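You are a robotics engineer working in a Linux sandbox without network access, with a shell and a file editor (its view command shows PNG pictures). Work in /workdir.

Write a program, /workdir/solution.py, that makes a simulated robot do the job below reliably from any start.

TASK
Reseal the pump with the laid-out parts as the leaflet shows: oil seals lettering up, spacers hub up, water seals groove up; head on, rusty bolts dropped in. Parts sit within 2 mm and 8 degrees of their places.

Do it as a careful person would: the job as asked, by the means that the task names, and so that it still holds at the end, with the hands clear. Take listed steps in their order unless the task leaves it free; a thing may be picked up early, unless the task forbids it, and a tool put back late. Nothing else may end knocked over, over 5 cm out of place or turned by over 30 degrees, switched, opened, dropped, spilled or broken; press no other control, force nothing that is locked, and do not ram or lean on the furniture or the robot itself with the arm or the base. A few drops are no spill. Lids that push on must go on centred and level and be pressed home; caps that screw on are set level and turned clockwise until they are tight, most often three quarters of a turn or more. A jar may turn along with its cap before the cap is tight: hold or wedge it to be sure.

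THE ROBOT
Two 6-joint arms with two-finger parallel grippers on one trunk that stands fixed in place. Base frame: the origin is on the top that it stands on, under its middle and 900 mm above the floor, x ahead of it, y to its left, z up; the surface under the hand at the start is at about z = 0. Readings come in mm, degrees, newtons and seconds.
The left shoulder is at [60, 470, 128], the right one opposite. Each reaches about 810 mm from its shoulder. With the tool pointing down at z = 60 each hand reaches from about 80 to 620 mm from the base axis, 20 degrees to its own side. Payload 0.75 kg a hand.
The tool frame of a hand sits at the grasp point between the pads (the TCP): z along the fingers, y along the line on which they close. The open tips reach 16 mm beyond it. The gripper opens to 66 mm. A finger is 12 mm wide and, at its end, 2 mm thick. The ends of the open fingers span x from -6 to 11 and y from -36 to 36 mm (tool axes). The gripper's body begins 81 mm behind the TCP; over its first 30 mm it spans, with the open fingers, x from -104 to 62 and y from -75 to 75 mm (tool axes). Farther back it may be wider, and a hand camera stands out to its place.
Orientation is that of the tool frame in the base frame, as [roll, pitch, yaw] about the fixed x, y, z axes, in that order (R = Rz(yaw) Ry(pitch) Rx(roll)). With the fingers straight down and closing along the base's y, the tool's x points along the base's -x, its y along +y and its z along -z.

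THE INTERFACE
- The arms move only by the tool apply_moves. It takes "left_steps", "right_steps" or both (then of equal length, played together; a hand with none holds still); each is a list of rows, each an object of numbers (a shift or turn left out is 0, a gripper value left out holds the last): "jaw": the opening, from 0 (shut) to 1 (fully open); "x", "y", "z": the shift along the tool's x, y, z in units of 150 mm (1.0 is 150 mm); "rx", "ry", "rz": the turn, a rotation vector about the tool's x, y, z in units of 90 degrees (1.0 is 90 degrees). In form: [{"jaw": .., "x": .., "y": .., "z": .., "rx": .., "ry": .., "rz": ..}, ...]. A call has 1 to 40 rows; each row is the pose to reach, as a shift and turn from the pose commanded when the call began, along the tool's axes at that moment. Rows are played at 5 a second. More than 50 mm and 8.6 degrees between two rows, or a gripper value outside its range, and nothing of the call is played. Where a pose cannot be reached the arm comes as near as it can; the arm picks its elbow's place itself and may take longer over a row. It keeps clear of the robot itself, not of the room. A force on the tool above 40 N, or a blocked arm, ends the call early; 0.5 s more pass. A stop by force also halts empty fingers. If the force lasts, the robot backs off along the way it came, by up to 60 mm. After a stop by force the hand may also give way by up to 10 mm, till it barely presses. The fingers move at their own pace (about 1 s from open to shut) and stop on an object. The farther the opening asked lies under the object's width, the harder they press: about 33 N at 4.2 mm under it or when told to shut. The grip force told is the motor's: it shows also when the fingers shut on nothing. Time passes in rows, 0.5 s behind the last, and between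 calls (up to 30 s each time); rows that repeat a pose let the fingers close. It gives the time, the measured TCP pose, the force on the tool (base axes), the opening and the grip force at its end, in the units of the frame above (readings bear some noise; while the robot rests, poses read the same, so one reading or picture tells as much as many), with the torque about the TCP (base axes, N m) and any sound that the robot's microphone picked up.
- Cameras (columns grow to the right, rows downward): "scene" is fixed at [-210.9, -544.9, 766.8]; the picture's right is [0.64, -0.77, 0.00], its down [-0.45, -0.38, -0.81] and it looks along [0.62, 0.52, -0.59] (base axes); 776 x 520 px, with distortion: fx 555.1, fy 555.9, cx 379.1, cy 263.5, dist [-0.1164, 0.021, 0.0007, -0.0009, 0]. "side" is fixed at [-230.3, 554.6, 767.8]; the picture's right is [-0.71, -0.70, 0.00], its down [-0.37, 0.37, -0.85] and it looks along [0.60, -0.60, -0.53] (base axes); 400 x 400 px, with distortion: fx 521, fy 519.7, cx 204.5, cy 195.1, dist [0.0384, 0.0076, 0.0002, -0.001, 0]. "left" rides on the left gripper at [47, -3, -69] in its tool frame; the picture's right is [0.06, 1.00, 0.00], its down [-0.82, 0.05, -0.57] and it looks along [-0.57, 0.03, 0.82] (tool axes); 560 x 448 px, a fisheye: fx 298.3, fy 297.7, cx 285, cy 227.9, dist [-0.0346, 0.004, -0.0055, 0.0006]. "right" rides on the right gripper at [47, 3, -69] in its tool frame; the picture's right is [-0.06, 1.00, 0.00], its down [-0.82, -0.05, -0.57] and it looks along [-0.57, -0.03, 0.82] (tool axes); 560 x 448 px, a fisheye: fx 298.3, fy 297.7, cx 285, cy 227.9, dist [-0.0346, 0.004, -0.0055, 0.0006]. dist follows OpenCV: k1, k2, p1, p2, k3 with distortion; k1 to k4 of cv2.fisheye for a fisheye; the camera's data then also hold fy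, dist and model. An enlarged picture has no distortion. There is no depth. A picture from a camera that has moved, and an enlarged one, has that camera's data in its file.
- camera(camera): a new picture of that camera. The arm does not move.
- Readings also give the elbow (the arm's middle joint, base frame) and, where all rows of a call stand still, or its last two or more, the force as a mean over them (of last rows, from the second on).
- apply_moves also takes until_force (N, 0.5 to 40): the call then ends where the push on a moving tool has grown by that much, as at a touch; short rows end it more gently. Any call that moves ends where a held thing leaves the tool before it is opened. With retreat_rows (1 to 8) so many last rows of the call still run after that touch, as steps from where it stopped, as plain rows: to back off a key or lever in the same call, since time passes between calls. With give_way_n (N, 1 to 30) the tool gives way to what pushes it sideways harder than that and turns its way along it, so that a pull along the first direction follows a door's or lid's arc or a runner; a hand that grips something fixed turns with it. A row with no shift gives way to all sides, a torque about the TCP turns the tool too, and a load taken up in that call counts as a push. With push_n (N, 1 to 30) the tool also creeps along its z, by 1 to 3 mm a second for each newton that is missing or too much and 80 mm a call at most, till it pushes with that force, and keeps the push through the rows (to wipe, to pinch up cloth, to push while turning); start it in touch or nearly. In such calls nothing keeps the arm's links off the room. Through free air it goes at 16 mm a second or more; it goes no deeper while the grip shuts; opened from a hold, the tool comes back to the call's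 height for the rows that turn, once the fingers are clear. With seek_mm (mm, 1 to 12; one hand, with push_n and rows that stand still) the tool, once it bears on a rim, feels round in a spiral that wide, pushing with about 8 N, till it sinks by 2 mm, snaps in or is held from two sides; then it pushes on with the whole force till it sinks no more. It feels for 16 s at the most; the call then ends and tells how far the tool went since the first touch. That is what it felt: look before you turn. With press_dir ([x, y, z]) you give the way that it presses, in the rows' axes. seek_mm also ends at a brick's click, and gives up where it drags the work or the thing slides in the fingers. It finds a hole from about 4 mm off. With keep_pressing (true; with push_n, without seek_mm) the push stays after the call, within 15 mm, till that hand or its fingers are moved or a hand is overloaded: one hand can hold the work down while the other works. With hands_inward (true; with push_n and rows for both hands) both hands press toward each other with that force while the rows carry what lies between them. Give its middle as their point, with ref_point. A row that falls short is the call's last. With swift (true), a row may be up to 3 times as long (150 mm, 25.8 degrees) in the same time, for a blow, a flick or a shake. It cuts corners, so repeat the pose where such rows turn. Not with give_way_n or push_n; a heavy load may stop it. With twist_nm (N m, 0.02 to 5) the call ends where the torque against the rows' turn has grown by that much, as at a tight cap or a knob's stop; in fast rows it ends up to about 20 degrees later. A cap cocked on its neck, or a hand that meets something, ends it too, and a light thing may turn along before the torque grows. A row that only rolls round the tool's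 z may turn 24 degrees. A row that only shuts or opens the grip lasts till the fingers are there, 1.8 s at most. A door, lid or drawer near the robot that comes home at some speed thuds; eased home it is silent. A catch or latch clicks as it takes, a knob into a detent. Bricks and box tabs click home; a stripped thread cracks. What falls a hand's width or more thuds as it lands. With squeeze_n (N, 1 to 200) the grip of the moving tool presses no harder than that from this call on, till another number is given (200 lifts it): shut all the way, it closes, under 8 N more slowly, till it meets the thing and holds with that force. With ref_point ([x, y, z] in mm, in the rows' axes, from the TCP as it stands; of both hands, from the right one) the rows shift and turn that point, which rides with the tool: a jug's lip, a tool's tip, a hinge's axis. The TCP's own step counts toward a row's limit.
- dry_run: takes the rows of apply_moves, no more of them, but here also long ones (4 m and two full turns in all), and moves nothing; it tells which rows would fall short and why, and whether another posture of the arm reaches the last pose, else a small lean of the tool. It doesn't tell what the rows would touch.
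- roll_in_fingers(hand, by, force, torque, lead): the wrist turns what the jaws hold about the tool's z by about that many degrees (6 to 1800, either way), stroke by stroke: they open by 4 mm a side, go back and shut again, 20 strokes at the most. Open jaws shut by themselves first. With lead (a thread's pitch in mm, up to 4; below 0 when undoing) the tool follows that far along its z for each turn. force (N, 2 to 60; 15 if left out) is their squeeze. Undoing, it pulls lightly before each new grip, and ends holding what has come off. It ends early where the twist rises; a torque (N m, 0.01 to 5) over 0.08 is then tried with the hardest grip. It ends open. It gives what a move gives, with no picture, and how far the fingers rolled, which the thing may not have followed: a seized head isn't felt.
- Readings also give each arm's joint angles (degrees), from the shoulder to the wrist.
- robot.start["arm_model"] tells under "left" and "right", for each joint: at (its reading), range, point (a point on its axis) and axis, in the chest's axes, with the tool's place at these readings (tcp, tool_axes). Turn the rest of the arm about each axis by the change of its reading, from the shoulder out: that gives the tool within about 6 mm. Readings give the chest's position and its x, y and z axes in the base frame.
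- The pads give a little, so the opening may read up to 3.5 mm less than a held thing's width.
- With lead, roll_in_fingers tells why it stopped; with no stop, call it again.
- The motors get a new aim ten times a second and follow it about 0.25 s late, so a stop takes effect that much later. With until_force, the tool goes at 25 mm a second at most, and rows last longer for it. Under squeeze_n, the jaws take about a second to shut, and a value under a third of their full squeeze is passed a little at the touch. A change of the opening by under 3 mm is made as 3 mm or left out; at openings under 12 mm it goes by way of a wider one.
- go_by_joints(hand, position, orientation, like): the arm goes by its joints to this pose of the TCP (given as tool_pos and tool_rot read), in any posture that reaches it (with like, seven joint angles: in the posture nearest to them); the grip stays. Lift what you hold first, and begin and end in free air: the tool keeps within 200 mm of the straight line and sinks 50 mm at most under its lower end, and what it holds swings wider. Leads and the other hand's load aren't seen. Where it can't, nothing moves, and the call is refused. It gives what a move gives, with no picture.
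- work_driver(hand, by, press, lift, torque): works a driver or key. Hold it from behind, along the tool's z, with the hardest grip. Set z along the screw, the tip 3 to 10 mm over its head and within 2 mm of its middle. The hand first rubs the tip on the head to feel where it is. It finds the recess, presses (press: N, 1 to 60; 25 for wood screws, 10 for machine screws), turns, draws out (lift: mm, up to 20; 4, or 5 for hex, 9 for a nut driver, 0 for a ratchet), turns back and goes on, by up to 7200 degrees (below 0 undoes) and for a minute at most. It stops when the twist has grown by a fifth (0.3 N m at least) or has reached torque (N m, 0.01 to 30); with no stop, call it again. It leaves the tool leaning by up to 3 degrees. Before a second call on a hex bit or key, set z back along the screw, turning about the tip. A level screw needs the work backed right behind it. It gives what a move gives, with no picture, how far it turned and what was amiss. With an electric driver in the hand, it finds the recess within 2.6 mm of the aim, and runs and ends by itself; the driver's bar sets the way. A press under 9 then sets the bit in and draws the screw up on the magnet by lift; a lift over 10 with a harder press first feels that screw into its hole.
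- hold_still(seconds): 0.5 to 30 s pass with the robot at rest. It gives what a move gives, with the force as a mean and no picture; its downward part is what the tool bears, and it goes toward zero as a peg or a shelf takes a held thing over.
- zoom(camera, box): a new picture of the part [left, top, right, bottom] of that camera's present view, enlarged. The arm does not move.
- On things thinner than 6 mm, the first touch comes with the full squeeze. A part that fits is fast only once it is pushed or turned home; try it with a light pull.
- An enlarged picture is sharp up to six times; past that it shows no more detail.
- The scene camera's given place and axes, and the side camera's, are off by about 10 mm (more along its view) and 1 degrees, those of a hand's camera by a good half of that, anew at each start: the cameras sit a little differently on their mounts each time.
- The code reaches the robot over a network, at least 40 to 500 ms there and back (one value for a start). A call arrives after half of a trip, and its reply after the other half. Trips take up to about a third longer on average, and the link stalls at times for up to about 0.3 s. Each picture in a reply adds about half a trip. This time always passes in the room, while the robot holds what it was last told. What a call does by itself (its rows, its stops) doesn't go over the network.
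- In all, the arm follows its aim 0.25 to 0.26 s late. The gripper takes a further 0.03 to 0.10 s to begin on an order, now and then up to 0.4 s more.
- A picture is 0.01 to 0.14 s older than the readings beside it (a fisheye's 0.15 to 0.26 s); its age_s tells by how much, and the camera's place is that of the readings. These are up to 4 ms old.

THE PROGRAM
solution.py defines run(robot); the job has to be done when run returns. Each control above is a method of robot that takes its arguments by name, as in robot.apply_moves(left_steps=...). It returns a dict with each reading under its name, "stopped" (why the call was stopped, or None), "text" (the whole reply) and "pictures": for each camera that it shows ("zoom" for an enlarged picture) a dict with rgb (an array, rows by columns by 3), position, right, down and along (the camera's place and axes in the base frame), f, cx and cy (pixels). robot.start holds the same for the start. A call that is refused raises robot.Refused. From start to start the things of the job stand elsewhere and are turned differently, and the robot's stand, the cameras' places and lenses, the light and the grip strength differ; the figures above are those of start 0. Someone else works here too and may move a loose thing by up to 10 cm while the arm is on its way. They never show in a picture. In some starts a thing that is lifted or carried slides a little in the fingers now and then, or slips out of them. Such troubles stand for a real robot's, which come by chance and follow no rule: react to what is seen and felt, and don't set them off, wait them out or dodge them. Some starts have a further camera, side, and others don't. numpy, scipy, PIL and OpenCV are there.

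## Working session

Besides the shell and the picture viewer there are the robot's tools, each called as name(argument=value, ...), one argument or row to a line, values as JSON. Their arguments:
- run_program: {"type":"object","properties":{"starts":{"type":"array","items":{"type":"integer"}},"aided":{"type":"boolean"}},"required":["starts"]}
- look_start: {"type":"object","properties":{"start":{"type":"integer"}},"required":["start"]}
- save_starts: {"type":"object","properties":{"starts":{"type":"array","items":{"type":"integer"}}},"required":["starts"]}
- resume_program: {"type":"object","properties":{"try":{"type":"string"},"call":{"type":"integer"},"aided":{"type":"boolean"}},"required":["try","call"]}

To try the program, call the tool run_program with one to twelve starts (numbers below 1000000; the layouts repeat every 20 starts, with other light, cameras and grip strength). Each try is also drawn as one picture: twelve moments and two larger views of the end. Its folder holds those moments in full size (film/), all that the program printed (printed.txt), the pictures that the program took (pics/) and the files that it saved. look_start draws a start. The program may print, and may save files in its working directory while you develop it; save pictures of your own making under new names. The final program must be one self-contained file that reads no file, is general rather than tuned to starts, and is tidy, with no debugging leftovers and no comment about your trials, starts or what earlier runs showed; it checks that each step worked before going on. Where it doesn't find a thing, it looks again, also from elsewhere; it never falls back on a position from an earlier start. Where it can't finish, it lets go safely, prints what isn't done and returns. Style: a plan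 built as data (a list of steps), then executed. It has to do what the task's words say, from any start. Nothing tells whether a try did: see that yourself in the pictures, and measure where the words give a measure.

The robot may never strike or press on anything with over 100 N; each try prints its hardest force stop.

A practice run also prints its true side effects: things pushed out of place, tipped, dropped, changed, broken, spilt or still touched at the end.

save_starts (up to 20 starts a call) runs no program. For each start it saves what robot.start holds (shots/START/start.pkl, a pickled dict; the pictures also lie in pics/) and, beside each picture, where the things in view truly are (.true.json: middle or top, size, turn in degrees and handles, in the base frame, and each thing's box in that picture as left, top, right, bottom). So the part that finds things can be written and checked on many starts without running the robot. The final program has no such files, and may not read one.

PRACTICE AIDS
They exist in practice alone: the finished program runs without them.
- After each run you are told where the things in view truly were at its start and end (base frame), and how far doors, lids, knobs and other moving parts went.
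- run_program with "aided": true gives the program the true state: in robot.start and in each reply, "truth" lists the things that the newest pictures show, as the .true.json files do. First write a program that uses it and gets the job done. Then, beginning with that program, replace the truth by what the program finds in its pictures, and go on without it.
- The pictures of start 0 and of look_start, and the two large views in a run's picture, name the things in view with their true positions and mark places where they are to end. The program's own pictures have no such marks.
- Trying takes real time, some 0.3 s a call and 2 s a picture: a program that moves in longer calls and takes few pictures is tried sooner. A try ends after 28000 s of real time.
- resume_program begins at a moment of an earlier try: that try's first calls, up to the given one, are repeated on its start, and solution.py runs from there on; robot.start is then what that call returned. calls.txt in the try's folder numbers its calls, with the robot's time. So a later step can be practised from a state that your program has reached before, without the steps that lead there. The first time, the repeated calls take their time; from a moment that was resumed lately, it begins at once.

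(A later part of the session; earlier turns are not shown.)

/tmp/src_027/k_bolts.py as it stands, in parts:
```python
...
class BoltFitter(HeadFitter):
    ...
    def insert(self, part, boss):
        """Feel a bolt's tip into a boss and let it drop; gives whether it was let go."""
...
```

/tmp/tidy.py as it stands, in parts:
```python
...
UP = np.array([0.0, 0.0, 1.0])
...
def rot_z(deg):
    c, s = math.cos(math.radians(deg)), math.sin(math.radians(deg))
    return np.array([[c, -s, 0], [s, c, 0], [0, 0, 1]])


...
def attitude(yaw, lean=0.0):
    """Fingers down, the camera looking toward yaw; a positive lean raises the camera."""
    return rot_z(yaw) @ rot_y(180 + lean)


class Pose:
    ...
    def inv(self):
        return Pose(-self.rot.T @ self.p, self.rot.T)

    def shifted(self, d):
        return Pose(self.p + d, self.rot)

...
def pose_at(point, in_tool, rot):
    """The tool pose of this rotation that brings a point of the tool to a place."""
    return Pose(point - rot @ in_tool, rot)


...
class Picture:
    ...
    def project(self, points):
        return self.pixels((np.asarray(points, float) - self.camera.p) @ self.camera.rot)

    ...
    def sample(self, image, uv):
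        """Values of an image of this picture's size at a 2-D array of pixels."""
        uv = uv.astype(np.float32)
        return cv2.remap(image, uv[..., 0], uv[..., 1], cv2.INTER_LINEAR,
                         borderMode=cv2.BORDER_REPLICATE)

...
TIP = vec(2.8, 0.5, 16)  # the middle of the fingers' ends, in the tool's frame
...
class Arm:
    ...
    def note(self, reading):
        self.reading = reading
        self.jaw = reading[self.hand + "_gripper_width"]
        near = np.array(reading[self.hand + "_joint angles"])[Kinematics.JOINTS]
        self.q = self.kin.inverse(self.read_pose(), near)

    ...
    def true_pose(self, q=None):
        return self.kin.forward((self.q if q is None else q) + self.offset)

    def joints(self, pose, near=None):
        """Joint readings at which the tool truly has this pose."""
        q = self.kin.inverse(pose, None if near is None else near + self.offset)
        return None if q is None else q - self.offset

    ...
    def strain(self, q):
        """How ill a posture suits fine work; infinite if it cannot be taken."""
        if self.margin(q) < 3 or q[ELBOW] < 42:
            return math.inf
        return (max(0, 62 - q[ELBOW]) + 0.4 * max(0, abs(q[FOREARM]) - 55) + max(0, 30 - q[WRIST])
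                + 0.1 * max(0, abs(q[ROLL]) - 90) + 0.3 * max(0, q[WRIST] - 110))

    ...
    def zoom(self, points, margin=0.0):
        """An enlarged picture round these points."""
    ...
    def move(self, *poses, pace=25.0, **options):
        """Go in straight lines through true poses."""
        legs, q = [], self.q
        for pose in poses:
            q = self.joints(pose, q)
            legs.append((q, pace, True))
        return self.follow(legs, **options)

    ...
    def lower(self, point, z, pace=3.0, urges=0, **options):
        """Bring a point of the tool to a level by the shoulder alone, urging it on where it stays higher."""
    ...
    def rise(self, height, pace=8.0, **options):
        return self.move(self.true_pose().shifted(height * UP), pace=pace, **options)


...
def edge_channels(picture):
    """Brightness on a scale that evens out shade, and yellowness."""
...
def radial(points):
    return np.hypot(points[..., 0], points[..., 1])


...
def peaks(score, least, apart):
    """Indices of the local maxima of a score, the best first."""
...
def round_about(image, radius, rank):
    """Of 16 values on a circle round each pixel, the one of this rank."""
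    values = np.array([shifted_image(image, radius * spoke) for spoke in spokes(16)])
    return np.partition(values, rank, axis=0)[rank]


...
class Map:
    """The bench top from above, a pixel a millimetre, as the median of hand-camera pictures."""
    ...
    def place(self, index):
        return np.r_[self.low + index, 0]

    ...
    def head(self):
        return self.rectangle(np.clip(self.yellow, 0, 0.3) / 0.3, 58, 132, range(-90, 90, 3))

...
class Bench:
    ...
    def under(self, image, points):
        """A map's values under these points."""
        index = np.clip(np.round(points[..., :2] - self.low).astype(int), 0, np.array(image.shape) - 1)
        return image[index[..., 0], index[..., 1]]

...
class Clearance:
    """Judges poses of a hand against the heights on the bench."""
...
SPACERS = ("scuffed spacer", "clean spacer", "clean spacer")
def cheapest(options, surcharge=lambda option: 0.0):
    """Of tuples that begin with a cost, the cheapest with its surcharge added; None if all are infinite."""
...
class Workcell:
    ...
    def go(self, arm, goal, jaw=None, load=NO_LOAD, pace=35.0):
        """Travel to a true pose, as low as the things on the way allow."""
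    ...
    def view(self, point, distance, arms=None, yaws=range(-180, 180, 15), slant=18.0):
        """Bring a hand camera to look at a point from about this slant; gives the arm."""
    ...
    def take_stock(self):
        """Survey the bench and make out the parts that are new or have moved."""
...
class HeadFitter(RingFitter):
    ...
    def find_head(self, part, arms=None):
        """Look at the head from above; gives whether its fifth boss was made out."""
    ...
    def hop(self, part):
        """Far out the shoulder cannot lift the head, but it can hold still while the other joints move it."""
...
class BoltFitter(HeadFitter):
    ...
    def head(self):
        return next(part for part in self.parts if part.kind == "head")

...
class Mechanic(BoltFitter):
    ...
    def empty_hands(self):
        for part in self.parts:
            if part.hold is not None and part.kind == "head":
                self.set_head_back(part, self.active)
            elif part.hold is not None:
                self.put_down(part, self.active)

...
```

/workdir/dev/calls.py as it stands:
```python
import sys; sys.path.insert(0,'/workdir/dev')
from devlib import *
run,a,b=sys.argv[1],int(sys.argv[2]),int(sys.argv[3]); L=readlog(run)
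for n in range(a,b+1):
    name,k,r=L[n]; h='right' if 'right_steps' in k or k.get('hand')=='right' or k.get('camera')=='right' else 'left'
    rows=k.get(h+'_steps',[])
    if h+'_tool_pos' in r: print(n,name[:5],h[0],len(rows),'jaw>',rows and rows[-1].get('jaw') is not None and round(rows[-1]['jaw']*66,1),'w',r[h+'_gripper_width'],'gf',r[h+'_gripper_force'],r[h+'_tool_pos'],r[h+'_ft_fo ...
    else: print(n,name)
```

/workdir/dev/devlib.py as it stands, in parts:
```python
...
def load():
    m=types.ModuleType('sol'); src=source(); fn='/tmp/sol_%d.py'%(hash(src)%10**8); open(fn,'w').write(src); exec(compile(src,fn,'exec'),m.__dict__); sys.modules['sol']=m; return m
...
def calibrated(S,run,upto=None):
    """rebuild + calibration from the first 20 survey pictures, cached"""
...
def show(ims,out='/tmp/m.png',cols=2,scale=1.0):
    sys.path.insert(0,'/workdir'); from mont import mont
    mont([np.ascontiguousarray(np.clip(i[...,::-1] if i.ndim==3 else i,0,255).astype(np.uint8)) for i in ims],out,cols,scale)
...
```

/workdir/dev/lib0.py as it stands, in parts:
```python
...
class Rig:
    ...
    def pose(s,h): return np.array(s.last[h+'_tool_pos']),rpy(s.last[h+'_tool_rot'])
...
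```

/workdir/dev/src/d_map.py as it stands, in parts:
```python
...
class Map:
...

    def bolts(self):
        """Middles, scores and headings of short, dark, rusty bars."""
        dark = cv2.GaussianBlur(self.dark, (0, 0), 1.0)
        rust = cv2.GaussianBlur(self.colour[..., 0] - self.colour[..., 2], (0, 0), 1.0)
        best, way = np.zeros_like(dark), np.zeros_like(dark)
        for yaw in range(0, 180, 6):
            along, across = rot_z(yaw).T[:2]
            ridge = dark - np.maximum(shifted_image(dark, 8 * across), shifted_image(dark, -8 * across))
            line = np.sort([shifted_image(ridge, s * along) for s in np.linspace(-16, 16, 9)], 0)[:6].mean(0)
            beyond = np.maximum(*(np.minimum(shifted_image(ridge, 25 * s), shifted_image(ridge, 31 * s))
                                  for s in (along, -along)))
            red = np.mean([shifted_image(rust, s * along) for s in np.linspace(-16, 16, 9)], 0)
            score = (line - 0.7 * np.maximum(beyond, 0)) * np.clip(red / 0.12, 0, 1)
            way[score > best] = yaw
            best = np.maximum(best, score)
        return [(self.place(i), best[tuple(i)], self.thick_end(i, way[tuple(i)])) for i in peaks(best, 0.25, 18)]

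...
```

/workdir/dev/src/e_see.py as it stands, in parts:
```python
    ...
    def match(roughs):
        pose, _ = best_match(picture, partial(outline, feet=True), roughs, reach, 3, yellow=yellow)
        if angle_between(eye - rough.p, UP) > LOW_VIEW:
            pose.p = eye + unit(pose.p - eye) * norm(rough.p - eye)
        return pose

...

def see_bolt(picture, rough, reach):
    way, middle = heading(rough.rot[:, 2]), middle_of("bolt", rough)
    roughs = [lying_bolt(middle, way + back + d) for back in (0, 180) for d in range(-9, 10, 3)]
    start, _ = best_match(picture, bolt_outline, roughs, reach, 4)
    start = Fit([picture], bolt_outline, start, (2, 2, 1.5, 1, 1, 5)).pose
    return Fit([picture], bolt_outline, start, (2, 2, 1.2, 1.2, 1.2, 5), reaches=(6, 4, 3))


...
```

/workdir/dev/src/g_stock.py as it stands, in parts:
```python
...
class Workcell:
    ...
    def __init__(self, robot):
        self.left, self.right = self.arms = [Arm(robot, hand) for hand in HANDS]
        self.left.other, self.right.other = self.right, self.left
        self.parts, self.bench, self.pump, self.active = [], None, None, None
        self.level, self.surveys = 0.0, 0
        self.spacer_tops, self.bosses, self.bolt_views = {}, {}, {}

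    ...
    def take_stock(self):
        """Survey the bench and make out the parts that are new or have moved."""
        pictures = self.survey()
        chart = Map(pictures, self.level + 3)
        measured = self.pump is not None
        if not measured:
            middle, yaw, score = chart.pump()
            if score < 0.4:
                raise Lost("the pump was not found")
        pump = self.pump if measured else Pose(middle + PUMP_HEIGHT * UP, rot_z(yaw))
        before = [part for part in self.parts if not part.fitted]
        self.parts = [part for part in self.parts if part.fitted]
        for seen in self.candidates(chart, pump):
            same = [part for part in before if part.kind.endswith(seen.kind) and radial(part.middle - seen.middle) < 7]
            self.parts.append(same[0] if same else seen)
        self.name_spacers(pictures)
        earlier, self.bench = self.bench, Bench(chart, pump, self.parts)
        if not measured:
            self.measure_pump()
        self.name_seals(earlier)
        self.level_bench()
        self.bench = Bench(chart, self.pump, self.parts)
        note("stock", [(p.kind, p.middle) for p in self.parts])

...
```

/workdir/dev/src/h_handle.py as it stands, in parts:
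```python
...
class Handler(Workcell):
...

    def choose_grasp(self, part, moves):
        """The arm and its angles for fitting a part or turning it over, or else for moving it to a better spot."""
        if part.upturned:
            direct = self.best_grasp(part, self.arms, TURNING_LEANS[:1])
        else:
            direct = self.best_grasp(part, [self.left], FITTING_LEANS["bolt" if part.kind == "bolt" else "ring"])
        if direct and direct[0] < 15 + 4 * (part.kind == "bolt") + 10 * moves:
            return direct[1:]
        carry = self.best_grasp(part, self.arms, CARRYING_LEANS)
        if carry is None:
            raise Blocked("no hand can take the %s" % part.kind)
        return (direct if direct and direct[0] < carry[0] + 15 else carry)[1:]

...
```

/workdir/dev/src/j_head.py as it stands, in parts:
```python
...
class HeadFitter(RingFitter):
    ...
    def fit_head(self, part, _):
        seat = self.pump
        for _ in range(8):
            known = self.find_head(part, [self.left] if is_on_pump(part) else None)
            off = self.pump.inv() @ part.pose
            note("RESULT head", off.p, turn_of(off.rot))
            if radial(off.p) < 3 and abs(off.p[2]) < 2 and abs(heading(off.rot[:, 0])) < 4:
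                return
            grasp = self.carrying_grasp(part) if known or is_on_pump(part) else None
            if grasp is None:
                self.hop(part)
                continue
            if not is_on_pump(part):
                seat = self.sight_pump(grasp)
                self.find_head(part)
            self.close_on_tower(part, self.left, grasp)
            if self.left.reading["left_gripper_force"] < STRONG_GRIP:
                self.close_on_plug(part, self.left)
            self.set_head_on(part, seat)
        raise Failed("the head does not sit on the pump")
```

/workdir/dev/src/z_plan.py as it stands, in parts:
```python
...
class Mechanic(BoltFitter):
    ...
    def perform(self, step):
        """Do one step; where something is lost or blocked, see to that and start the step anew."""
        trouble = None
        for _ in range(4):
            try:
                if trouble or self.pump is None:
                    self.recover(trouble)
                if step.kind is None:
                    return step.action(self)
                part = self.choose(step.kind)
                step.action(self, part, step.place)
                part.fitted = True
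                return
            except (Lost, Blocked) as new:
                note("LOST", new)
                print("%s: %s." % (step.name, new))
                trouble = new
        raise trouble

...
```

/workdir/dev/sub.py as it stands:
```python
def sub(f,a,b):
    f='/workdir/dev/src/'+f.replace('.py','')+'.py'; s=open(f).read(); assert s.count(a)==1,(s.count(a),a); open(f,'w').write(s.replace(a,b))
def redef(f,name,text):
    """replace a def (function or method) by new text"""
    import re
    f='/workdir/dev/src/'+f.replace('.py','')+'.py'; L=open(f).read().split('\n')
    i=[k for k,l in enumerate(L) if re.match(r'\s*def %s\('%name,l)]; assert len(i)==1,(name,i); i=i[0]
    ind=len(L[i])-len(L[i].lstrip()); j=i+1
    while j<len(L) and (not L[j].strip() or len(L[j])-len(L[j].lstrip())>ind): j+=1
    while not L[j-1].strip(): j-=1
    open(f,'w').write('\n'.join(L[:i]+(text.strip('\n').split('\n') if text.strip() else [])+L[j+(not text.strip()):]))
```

View /tmp/m.png

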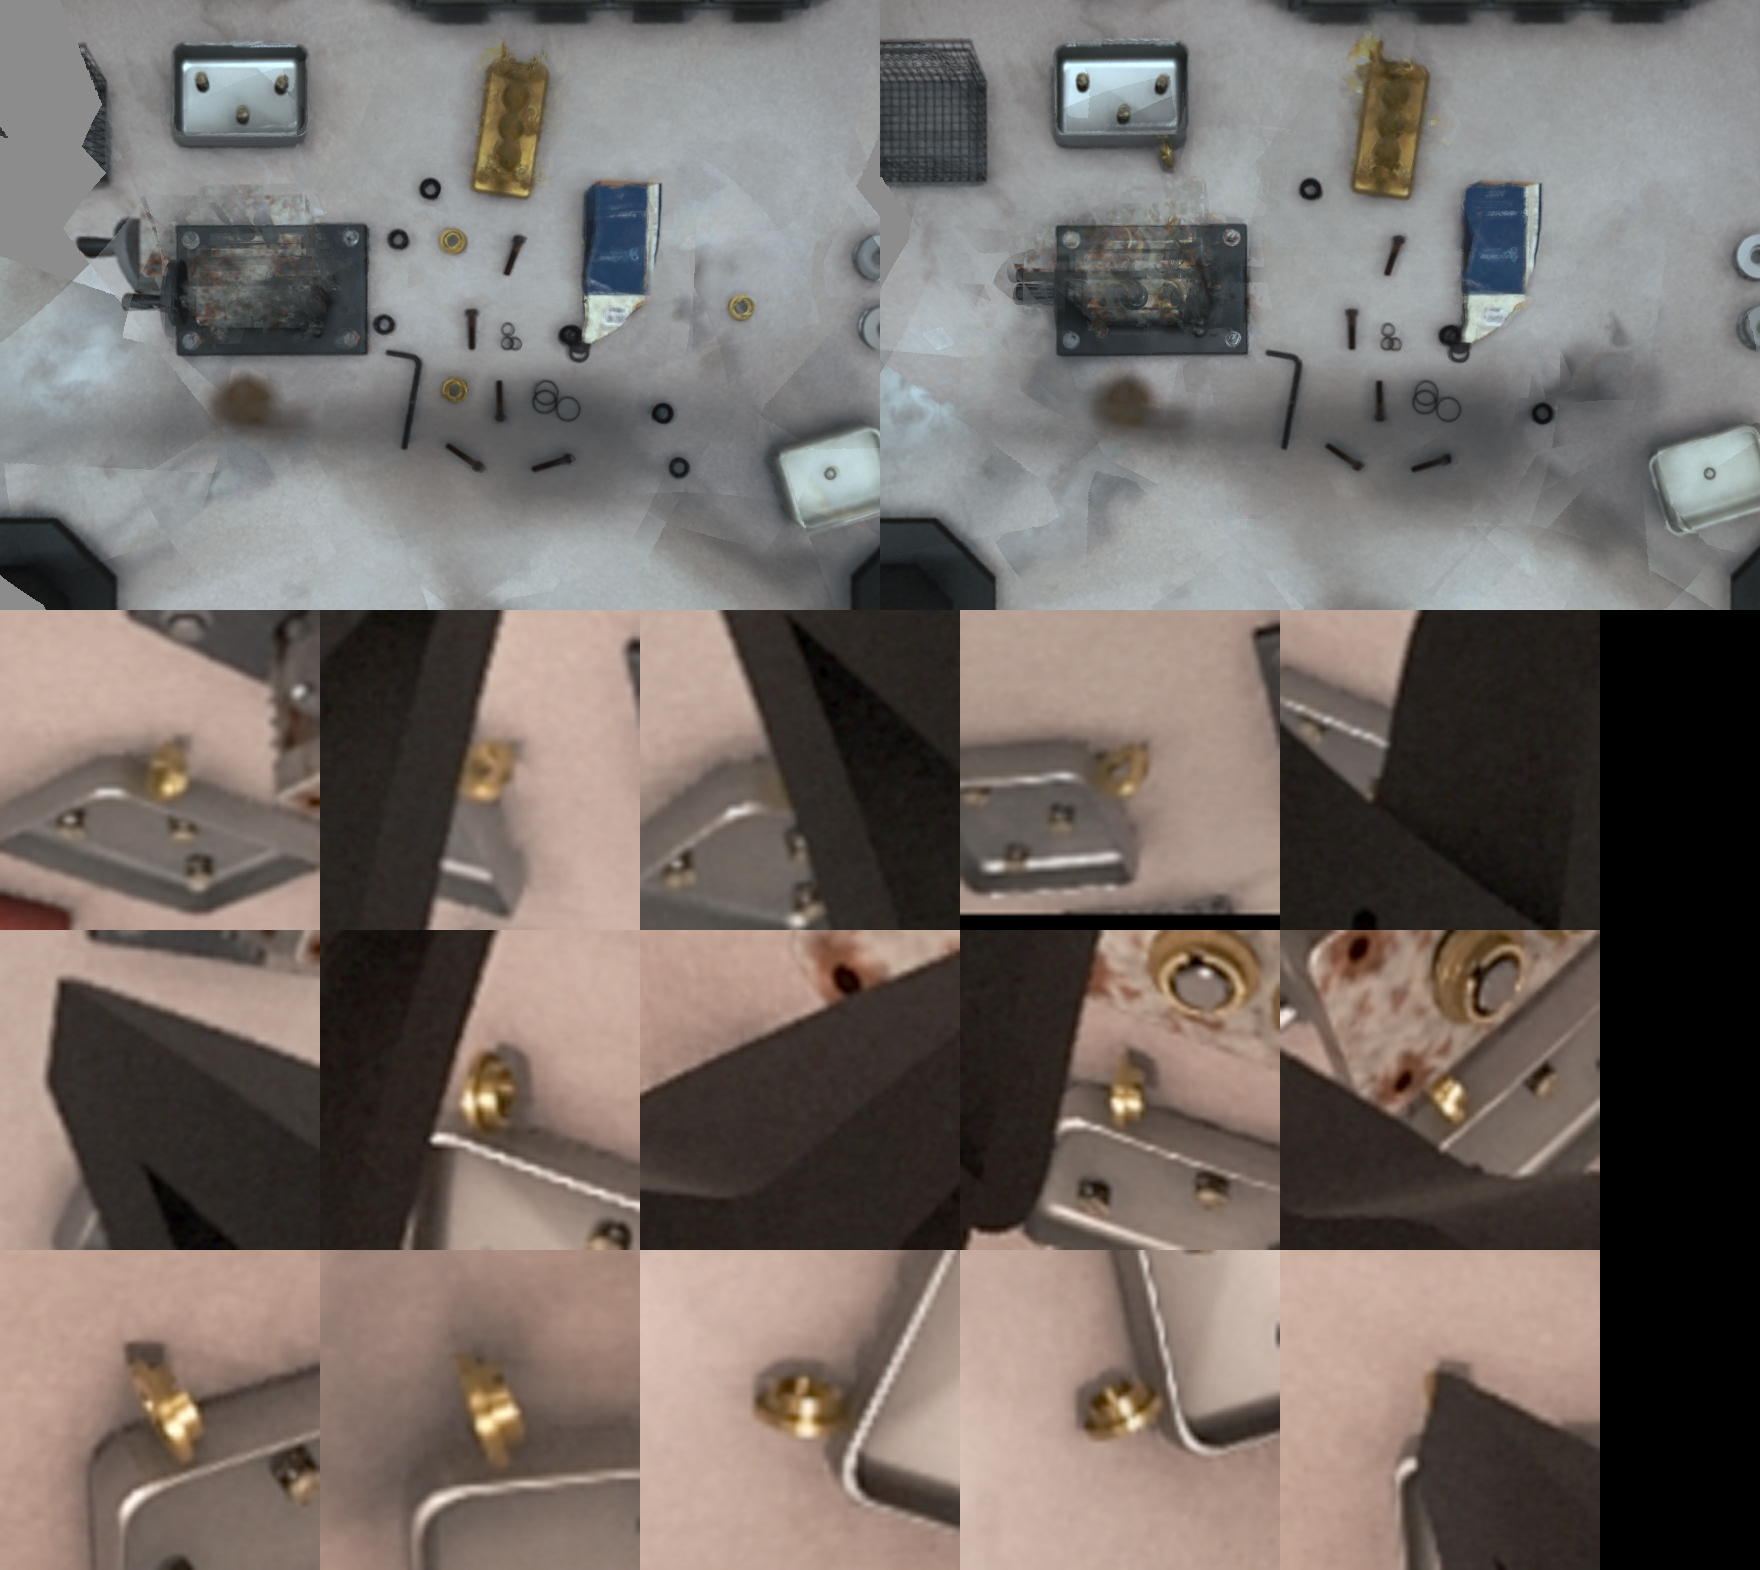

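```bash
cd /workdir; for rc in 033_start35:236 033_start56:227 036_start51:249 036_start65:192 041_start80:243 041_start82:276; do r=${rc%:*}; c=${rc#*:}; echo == $r; awk -F'[][]' -v c=$c '$2>c-14 && $2<=c' runs/$r/out.txt | cut -c1-130; python dev/calls.py $r $((c-8)) $((c-2)) | cut -c1-120; done; echo; for r in runs/033_* runs/036_* runs/040_* runs/041_*; do [ -d $r ] && grep -B1 "left the tool" $r/out.txt | grep -v "^--" | cut -c1-60 | paste - - | sed "s/^/${r#runs\/} /" | cut -c1-110; done
```

```text
== 033_start35
[226] relocate clean spacer [176.56 -50.83  -0.48] [ 0.95 -1.34 -1.41] 0.68 0.85
[229] down [0.68 0.26 0.18] left -160 0 0
[232] hold clean spacer [ 2.29  0.48 18.67] [ 0.22 -0.02 -0.42] 0.32 0.77 jaw 17.60
[233] STOPPED stopped in row 15 (left hand): the held thing left the tool; the commanded pose is now the measured one
[236] LOST the clean spacer has slipped out of the fingers
228 apply l 6 jaw> False w 23.1 gf 0.0 [174.6, -52.3, 18.3] [-2.2, 14.5, 1.0]  []
229 apply l 2 jaw> False w 23.1 gf 0.1 [174.3, -52.2, 16.8] [-2.8, 16.7, 1.3]  []
230 apply l 2 jaw> 0.0 w 17.6 gf 13.7 [174.4, -52.7, 16.8] [-2.9, 16.6, 1.6]  []
231 apply l 7 jaw> False w 17.6 gf 14.3 [174.1, -52.9, 36.1] [1.3, -4.2, -7.0]  []
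232 zoom
233 apply l 21 jaw> False w 0.0 gf 18.6 [353.6, 117.6, 148.0] [-3.6, 4.5, -2.7] stopped in row 15 (left hand): the held 
234 go_by r 0 jaw> [] w 22.7 gf 0.0 [271.7, -421.8, 240.7] [-4.6, -1.2, -6.2]  []
== 033_start56
[216] relocate scuffed spacer [163.37 -49.42   1.29] [-1.13  1.83  1.35] 0.30 0.89
[220] down [ 0.24 -0.11  0.98] left -160 0 0
[223] hold scuffed spacer [ 2.59  0.53 19.64] [ 0.26  0.03 -0.05] 0.24 0.76 jaw 17.70
[224] STOPPED stopped in row 5 (left hand): the held thing left the tool; the commanded pose is now the measured one
[227] LOST the scuffed spacer has slipped out of the fingers
219 apply l 5 jaw> False w 23.5 gf 0.1 [155.6, -59.9, 23.5] [-0.7, 7.2, 1.5]  []
220 apply l 2 jaw> False w 23.5 gf 0.0 [155.5, -59.9, 23.2] [-1.5, 3.8, 3.4]  []
221 apply l 2 jaw> 0.0 w 17.7 gf 14.9 [155.7, -59.8, 23.0] [-0.2, 3.9, 4.3]  []
222 apply l 7 jaw> False w 17.7 gf 14.1 [155.7, -59.4, 42.5] [-0.5, -1.5, -7.9]  []
223 zoom
224 apply l 21 jaw> False w 0.0 gf 17.1 [166.0, -54.7, 142.9] [-1.6, 7.3, -3.7] stopped in row 5 (left hand): the held t
225 go_by r 0 jaw> [] w 22.8 gf 0.1 [263.0, -417.7, 242.1] [-1.5, 0.2, -0.2]  []
== 036_start51
[242] down [-0.21  0.59 -0.29] left -20 -10 0
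[245] hold clean spacer [ 4.65  0.45 19.51] [ 0.01 -0.05 -0.1 ] 0.31 0.78 jaw 17.80
[246] STOPPED stopped in row 8 (left hand): the held thing left the tool; the commanded pose is now the measured one
[249] LOST the clean spacer has slipped out of the fingers
241 apply l 4 jaw> False w 22.9 gf 0.1 [470.7, 75.7, 31.7] [-14.3, 14.1, -0.2]  []
242 apply l 5 jaw> False w 22.7 gf 0.0 [469.9, 77.3, 19.6] [-6.7, 6.9, 6.0]  []
243 apply l 2 jaw> 0.0 w 17.8 gf 12.1 [470.0, 77.0, 19.8] [0.8, 0.4, 5.8]  []
244 apply l 5 jaw> False w 17.8 gf 12.7 [469.2, 77.6, 38.1] [1.6, -1.8, -8.2]  []
245 zoom
246 apply l 21 jaw> False w 0.0 gf 18.8 [456.5, 101.3, 147.2] [-9.2, 8.6, -5.3] stopped in row 8 (left hand): the held t
247 go_by r 0 jaw> [] w 22.5 gf 0.2 [270.9, -425.6, 244.6] [7.1, 2.0, 5.7]  []
== 036_start65
[180] RESULT scuffed spacer 0 [ 0.08 -0.52 -0.39] tilt 0.23 84 0.82
[180] === STEP clean spacer on plunger 2 t 429 real 700 cpu 36
[182] relocate clean spacer [378.46  57.67   0.17] [ 0.46 -0.33  0.28] 0.28 0.87 False
[185] down [-1.12  0.82  1.01] left -140 0 0
[188] hold clean spacer [ 3.18  0.4  19.95] [ 0.06 -0.1   0.02] 0.64 0.77 jaw 17.70
[189] STOPPED stopped in row 5 (left hand): the held thing left the tool; the commanded pose is now the measured one
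[192] LOST the clean spacer has slipped out of the fingers
184 apply l 6 jaw> False w 22.5 gf 0.0 [370.0, 60.4, 23.0] [-5.8, 8.2, 5.9]  []
185 apply l 2 jaw> False w 22.5 gf 0.0 [370.1, 60.3, 23.0] [-1.6, 2.7, 7.7]  []
186 apply l 2 jaw> 0.0 w 17.7 gf 14.1 [370.1, 60.3, 23.0] [-8.6, 11.6, 5.4]  []
187 apply l 5 jaw> False w 17.7 gf 13.8 [370.1, 60.1, 42.1] [-0.3, 1.1, -8.0]  []
188 zoom
189 apply l 17 jaw> False w 0.0 gf 9.9 [369.8, 64.6, 148.3] [-7.4, 9.5, -4.3] stopped in row 5 (left hand): the held thi
190 go_by r 0 jaw> [] w 22.8 gf 0.0 [262.4, -424.9, 237.4] [-5.0, -0.5, -4.2]  []
== 041_start80
[230] RESULT clean spacer 1 [-0.79 -0.14 -0.32] tilt 0.25 2 0.88
[230] === STEP clean spacer on plunger 3 t 556 real 772
[232] relocate clean spacer [439.9   26.14  -0.76] [1.9  0.14 0.34] 0.31 0.86 False
[236] down [-1.39  1.75  0.28] left -50 -10 0
[239] hold clean spacer [ 3.33  0.33 20.28] [ 0.09 -0.17 -0.14] 0.42 0.80 jaw 17.60
[240] STOPPED stopped in row 15 (left hand): the held thing left the tool; the commanded pose is now the measured one
[243] LOST the clean spacer has slipped out of the fingers
235 apply l 5 jaw> False w 22.7 gf 0.0 [439.6, 21.3, 31.5] [-7.3, 8.9, -0.5]  []
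236 apply l 5 jaw> False w 22.7 gf 0.3 [438.2, 23.7, 21.7] [-8.9, 11.0, 2.8]  []
237 apply l 2 jaw> 0.0 w 17.6 gf 13.7 [438.5, 23.4, 21.9] [-10.5, 11.5, 2.1]  []
238 apply l 7 jaw> False w 17.6 gf 14.1 [439.3, 24.2, 40.4] [1.4, -1.2, -6.9]  []
239 zoom
240 apply l 15 jaw> False w 0.0 gf 19.8 [396.2, 220.3, 135.4] [-0.9, 1.1, -0.1] stopped in row 15 (left hand): the held 
241 go_by r 0 jaw> [] w 22.7 gf 0.1 [266.1, -415.6, 242.1] [-6.1, -2.5, -5.8]  []
== 041_start82
[265] relocate clean spacer [174.27 -52.66   1.22] [-0.22 -1.9  -0.25] 0.69 0.83 False
[269] down [-0.06 -0.82  0.59] left -160 0 0
[272] hold clean spacer [ 3.3   0.37 18.93] [ 0.11 -0.13 -0.53] 0.39 0.77 jaw 17.80
[273] STOPPED stopped in row 15 (left hand): the held thing left the tool; the commanded pose is now the measured one
[276] LOST the clean spacer has slipped out of the fingers
268 apply l 5 jaw> False w 22.6 gf 0.0 [171.8, -53.7, 27.2] [-1.0, 9.6, 2.1]  []
269 apply l 5 jaw> False w 22.8 gf 0.0 [171.8, -53.0, 16.5] [-2.1, 12.7, 1.9]  []
270 apply l 2 jaw> 0.0 w 17.8 gf 13.4 [171.7, -53.0, 16.5] [1.6, -7.9, 7.9]  []
271 apply l 7 jaw> False w 17.8 gf 12.9 [171.5, -53.3, 35.3] [0.0, -1.4, -6.9]  []
272 zoom
273 apply l 21 jaw> False w 0.0 gf 11.9 [355.0, 111.7, 145.7] [-2.1, 2.8, -2.3] stopped in row 15 (left hand): the held 
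274 go_by r 0 jaw> [] w 23.5 gf 0.0 [267.9, -417.9, 238.9] [-5.2, -1.9, -2.6]  []

033_start23 [355] down [0.37 0.2  0.31] right -30 0 0	[358] STOPPED stopped in row 2 (right hand): the held th
033_start34 [238] seat [ 0.71 -0.42 -0.65] [0.10 0.80 9.60]	[240] STOPPED stopped in row 4 (left hand): the he
033_start35 [203] seat [ 0.34 -1.27 -0.3 ] [3.00 -1.90 8.10]	[205] STOPPED stopped in row 3 (left hand): the h
033_start35 [232] hold clean spacer [ 2.29  0.48 18.67] [ 0.22 -0.02 -0.	[233] STOPPED stopped in row 15 (left
033_start36 [306] down [ 1.4  -1.53  0.87] left -10 -5 0	[307] STOPPED stopped in row 2 (left hand): the held 
033_start42 [274] down [ 0.26 -0.32  0.07] left -140 0 0	[275] STOPPED stopped in row 2 (left hand): the held 
033_start42 [363] down [-0.03  0.03 -0.16] left -160 0 0	[366] STOPPED stopped in row 2 (left hand): the held 
033_start51 [405] down [ 0.53 -0.66 -0.34] left -160 0 0	[407] STOPPED stopped in row 3 (left hand): the held 
033_start53 [313] down [1.06 0.3  1.13] right -20 0 0	[314] STOPPED stopped in row 2 (right hand): the held th
033_start56 [223] hold scuffed spacer [ 2.59  0.53 19.64] [ 0.26  0.03 -	[224] STOPPED stopped in row 5 (left 
033_start56 [384] seat [-0.16 -0.14 -1.28] [4.70 -2.00 8.10]	[386] STOPPED stopped in row 4 (left hand): the h
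033_start56 [752] down [ 0.73 -0.48  0.16] left -160 0 0	[755] STOPPED stopped in row 2 (left hand): the held 
033_start56 [783] down [-1.59 -0.25 -1.98] left -140 0 0	[784] STOPPED stopped in row 2 (left hand): the held 
033_start56 [790] plunger 0 [  0.13 -31.5    8.24] 0.60	[793] STOPPED stopped in row 4 (left hand): the held t
036_start35 [411] over pump 0 0 [ 0.91  1.7  35.54] [ 0.42 -0.27  1.  ] 	[413] STOPPED stopped in row 4 (left 
036_start51 [205] seat [-0.03 -0.69 -0.65] [3.70 -2.70 11.10]	[207] STOPPED stopped in row 4 (left hand): the 
036_start51 [245] hold clean spacer [ 4.65  0.45 19.51] [ 0.01 -0.05 -0.	[246] STOPPED stopped in row 8 (left 
036_start56 [305] RESULT clean spacer 2 [ 0.31 -0.37  6.4 ] tilt 26.01 -	[310] STOPPED stopped in row 2 (left 
036_start56 [492] took head left 25.50 [-0.5  -0.61  0.09] 22.20 923.50	[493] STOPPED stopped in row 7 (left h
036_start56 [566] took head left 25.50 [ 0.48 -0.25 -0.89] 21.70 1079.20	[567] STOPPED stopped in row 7 (left 
036_start56 [641] took head left 25.50 [-0.26  0.09  1.03] 22.20 1237.10	[642] STOPPED stopped in row 7 (left 
036_start56 [715] took head left 25.50 [-0.63  0.04  0.44] 21.40 1393.90	[716] STOPPED stopped in row 7 (left 
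036_start61 [234] RESULT clean spacer 1 [ 0.4  -0.67  6.05] tilt 20.49 1	[240] STOPPED stopped in row 3 (left 
036_start61 [314] down [-0.46  0.72  0.04] left -140 0 0	[319] STOPPED stopped in row 2 (left hand): the held 
036_start61 [377] down [0.33 0.06 0.  ] left -160 0 0	[378] STOPPED stopped in row 2 (left hand): the held thi
036_start63 [377] down [-0.55 -0.46 -0.46] right -50 0 0	[378] STOPPED stopped in row 2 (right hand): the held
036_start64 [306] plunger 1 [-0.14 -0.52 13.96] 0.89	[307] STOPPED stopped in row 8 (left hand): the held thin
036_start64 [383] down [-0.76 -0.06  0.64] left -160 0 0	[386] STOPPED stopped in row 2 (left hand): the held 
036_start65 [188] hold clean spacer [ 3.18  0.4  19.95] [ 0.06 -0.1   0.	[189] STOPPED stopped in row 5 (left 
036_start65 [357] down [ 0.9  -0.21 -0.16] right -50 0 0	[359] STOPPED stopped in row 4 (right hand): the held
036_start66 [346] down [ 0.96 -0.39  0.32] right -20 0 0	[350] STOPPED stopped in row 4 (right hand): the held
036_start66 [429] down [ 0.17 -0.33  0.19] left -160 0 0	[430] STOPPED stopped in row 2 (left hand): the held 
036_start66 [483] took head left 25.30 [0.44 0.56 0.84] 33.10 1089.10	[484] STOPPED stopped in row 6 (left han
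040_start68 [306] down [-0.21  0.02  0.35] right -40 0 0	[308] STOPPED stopped in row 3 (right hand): the held
040_start69 [169] seat [-0.35 -0.1  -0.35] [3.10 -2.20 8.50]	[171] STOPPED stopped in row 3 (left hand): the h
040_start69 [277] down [-0.13  0.36  0.33] left -160 0 0	[278] STOPPED stopped in row 2 (left hand): the held 
040_start69 [315] down [ 0.27 -0.18  0.55] left -160 0 0	[316] STOPPED stopped in row 2 (left hand): the held 
040_start70 [430] down [-0.09  0.38  0.47] left -150 0 0	[431] STOPPED stopped in row 2 (left hand): the held 
040_start71 [266] seat [-0.46 -0.1  -0.18] [-2.10 1.90 7.80]	[268] STOPPED stopped in row 4 (left hand): the h
040_start71 [396] down [ 0.65 -0.42 -0.54] left -160 0 0	[397] STOPPED stopped in row 2 (left hand): the held 
040_start71 [398] STOPPED stopped (left hand): the held thing left the t	
041_start80 [239] hold clean spacer [ 3.33  0.33 20.28] [ 0.09 -0.17 -0.	[240] STOPPED stopped in row 15 (left
041_start82 [272] hold clean spacer [ 3.3   0.37 18.93] [ 0.11 -0.13 -0.	[273] STOPPED stopped in row 15 (left
041_start82 [451] lifted 30.65 [ 50.26  49.35  54.04 -28.79  33.24  36.9	[452] STOPPED stopped in row 1 (left 
041_start82 [515] lifted 32.40 [ 47.89  47.63  56.28 -14.07  29.07  17.3	[517] STOPPED stopped in row 32 (left
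041_start82 [575] took head left 27.50 [ 1.05  0.49 -0.48] 20.40 1183.50	[576] STOPPED stopped in row 7 (left 
041_start82 [589] took head right 27.70 [2.12 1.21 0.83] 20.00 1214.20	[590] STOPPED stopped in row 9 (right h
041_start82 [605] lifted 28.53 [ 68.69  41.69  61.5  -35.22  86.2  109.2	[607] STOPPED stopped in row 2 (left 
041_start83 [275] down [0.2  0.38 0.15] left -140 0 0	[276] STOPPED stopped in row 2 (left hand): the held thi
041_start84 [499] plug 17.90 [-10.65  -4.06  48.54] [ 0.22  1.65 54.13] 	[500] STOPPED stopped in row 8 (left 
041_start85 [272] seat [-0.42 -0.64 -0.84] [5.50 -2.80 9.40]	[274] STOPPED stopped in row 4 (left hand): the h
041_start85 [374] hold water seal [ 2.63  0.47 18.35] [-0.43 -0.03  0.31	[375] STOPPED stopped in row 8 (left 
041_start86 [296] relaxed	[299] STOPPED stopped in row 1 (right hand): the held thing 
041_start86 [311] down [-0.46  0.13 -0.19] left -160 0 0	[314] STOPPED stopped in row 2 (left hand): the held 
041_start89 [309] down [ 0.18 -0.23  1.56] left -160 0 0	[310] STOPPED stopped in row 2 (left hand): the held 
041_start89 [339] down [ 0.34 -1.48  0.47] right -60 0 0	[341] STOPPED stopped in row 4 (right hand): the held
041_start90 [360] down [0.59 0.5  0.82] left -170 0 0	[361] STOPPED stopped in row 2 (left hand): the held thi
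041_start92 [281] seat [-0.37 -0.18  0.25] [2.20 -1.40 10.00]	[283] STOPPED stopped in row 3 (left hand): the 
041_start92 [287] RESULT clean spacer 1 [-0.32 -0.13  6.89] tilt 19.81 -	[290] STOPPED stopped in row 2 (left 
```

```bash
cd /workdir; cp -r dev/src /tmp/src_041; python - <<'E'
import sys; sys.path.insert(0,'dev')
from sub import sub, redef
sub('d_map','''    def bolts(self):''','''    def new_brass(self, earlier):
        """Places of small brass things that an earlier map does not show."""
        new = cv2.GaussianBlur(self.yellow - np.maximum(ndimage.maximum_filter(earlier.yellow, 7), 0), (0, 0), 3)
        return [self.place(i) for i in peaks(new - np.maximum(round_about(new, 24, 12), 0), 0.1, 30)]

    def bolts(self):''')
sub('e_see','''def see_bolt(picture, rough, reach):''','''def see_edgewise_spacer(picture, rough):
    """The middle and the heading of the plane of a spacer that stands on its edge; None if there is none."""
    spots = rough + np.moveaxis(np.mgrid[-32:32:0.5, -32:32:0.5, :1][..., 0], 0, -1)
    yellow = picture.sample(edge_channels(picture), picture.project(spots))[..., 1]
    labels, count = ndimage.label(ndimage.binary_closing(yellow > np.median(yellow) + 0.1, iterations=5))
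    for label in range(1, count + 1):
        middle, (length, width), way = cv2.minAreaRect(np.float32(spots[labels == label][:, :2]))
        if 21 < max(length, width) < 33 and 5 < min(length, width) < 17:
            return np.r_[middle, rough[2]], way + 90 * (width > length)
    return None


def see_bolt(picture, rough, reach):''')
sub('g_stock','''self.parts, self.bench, self.pump, self.active = [], None, None, None''','''self.parts, self.charts, self.bench, self.pump, self.active = [], [], None, None, None''')
sub('g_stock','''        chart = Map(pictures, self.level + 3)
''','''        chart = Map(pictures, self.level + 3)
        self.charts.append(chart)
''')
sub('h_handle','''    def choose_grasp(self, part, moves):''','''    def push_over(self, middle, way):
        """Brush the shut fingers across the top of a ring that stands on its edge; gives whether a hand could."""
        room, clearance, options = self.bench.room(), Clearance(self.bench, 0), []
        for arm, side, yaw, lean in product(self.arms, (-1, 1), range(0, 360, 90), range(-40, 1, 10)):
            push = side * rot_z(way)[:, 1]
            poses = [pose_at(middle + 6 * UP + s * push, TIP, attitude(way + yaw, lean)) for s in (-18, 12)]
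            cost = sum(arm.strain(arm.joints(pose)) + clearance.cost(pose.shifted(4 * UP)) for pose in poses)
            options.append((cost + 0.3 * abs(lean) - min(self.bench.under(room, middle + 24 * push), 20), arm, poses))
        best = cheapest(options)
        if best:
            _, arm, (start, end) = best
            self.go(arm, start.shifted(14 * UP), 0)
            arm.lower(TIP, start(TIP)[2])
            arm.move(end, pace=2.5, rest=2)
            note("pushed over", arm.hand, arm.true_pose()(TIP) - end(TIP))
            arm.rise(25)
        return bool(best)

    def topple_spacer(self):
        """A spacer that has rolled away may stand on its edge; gives whether one was found and pushed over."""
        if self.count("spacer", fitted=True) == len(SPACERS):
            return False
        big = [self.pump] + [part.pose for part in self.parts if part.kind == "head"]
        spots = [spot for spot in self.charts[-1].new_brass(self.charts[0])
                 if not any((np.abs(pose.inv()(spot))[:2] < (60, 100)).all() for pose in big)]
        for spot in spots[:2]:
            rough = spot + (self.level + 13) * UP
            standing = see_edgewise_spacer(self.view(rough, 140, slant=0).zoom(rough, 36), rough)
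            note("edgewise", spot, standing)
            if standing and self.push_over(*standing):
                return True
        return False

    def choose_grasp(self, part, moves):''')
redef('z_plan','recover','''
    def recover(self, trouble, part):
        """Move the head out of the way of a part, or else look round for what is lost."""
        self.empty_hands()
        if (isinstance(trouble, Blocked) and self.count("head", fitted=False)
                and radial(self.head.middle - part.middle) < 170):
            self.find_head(self.head)
            self.hop(self.head)
            return
        self.take_stock()
        if self.topple_spacer():
            self.take_stock()
''')
sub('z_plan','''        trouble = None
        for _ in range(4):''','''        trouble = part = None
        for _ in range(6):''')
sub('z_plan','self.recover(trouble)','self.recover(trouble, part)')
sub('j_head','''        seat = self.pump
        for _ in range(8):''','''        seat = self.pump
        for _ in range(12):''')
E
cat > /tmp/t10.py <<'E'
import sys; sys.path.insert(0,'/workdir/dev')
from devlib import *
import re, cv2
S=load(); S.note=lambda *a:None
for run in ('041_start80','041_start82','036_start65','036_start51','041_start85','041_start90','041_start83'):
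    L,arms,P=calibrated(S,run)
    T=open(f'runs/{run}/out.txt').read().split('\n')
    ends=[int(re.match(r'\[(\d+)',l)[1]) for l in T if '] spacers' in l]
    F=[p for p in P if p.dist is not None]; maps=[]
    for a,b in zip([0]+ends,ends[:2]):
        maps.append(S.Map([p for p in F if a<p.n<=b],3))
    if len(maps)>1:
        m,e=maps[1],maps[0]
        new = cv2.GaussianBlur(m.yellow - np.maximum(S.ndimage.maximum_filter(e.yellow, 7), 0), (0, 0), 3); sc=new - np.maximum(S.round_about(new, 24, 12), 0)
        print(run,'head',m.head()[0][:2],[(m.place(i)[:2],round(float(sc[tuple(i)]),2)) for i in S.peaks(sc,0.04,30)][:6])
E
python /tmp/t10.py; grep -n "Blocked" dev/src/*.py
```

```text
041_start80 head [548.5 -31.5] [(array([526., 193.]), 0.38), (array([632.,   1.]), 0.33), (array([596.,   7.]), 0.16), (array([376., 200.]), 0.14), (array([451., 187.]), 0.13), (array([447., 267.]), 0.12)]
041_start82 head [546.5 -19.5] [(array([362.,  94.]), 0.32), (array([387., 194.]), 0.29), (array([544.,  23.]), 0.26), (array([596.,  19.]), 0.16), (array([632., -11.]), 0.15), (array([462., 193.]), 0.12)]
036_start65 head [546.5 -41.5] [(array([367.,  91.]), 0.36), (array([595.,   0.]), 0.2), (array([627.,  -4.]), 0.16), (array([438., 170.]), 0.12), (array([644., -30.]), 0.1), (array([400., 167.]), 0.08)]
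036_start51 head [562.5   4.5] [(array([448., 108.]), 0.4), (array([453., 192.]), 0.17), (array([599.,  -3.]), 0.11), (array([378., 208.]), 0.1), (array([441., 252.]), 0.06), (array([379., 264.]), 0.05)]
041_start85 head [546.5 -41.5] [(array([629.,  -4.]), 0.31), (array([152.,  18.]), 0.26), (array([587.,   0.]), 0.09), (array([575., -47.]), 0.09), (array([383., 207.]), 0.08), (array([409., 159.]), 0.07)]
041_start90 head [522.5 -81.5] [(array([606., -54.]), 0.21), (array([378., 199.]), 0.16), (array([407., 250.]), 0.05), (array([386., 141.]), 0.04), (array([522., -86.]), 0.04)]
041_start83 head [476.5  50.5] [(array([373., 215.]), 0.21), (array([442., 195.]), 0.19), (array([441., 249.]), 0.18), (array([411., 158.]), 0.11), (array([447., 294.]), 0.09), (array([378., 161.]), 0.06)]
dev/src/a_core.py:24:class Blocked(Failed):
dev/src/h_handle.py:271:            raise Blocked("no hand can take the %s" % part.kind)
dev/src/z_plan.py:22:        if (isinstance(trouble, Blocked) and self.count("head", fitted=False)
dev/src/z_plan.py:44:            except (Lost, Blocked) as new:
```

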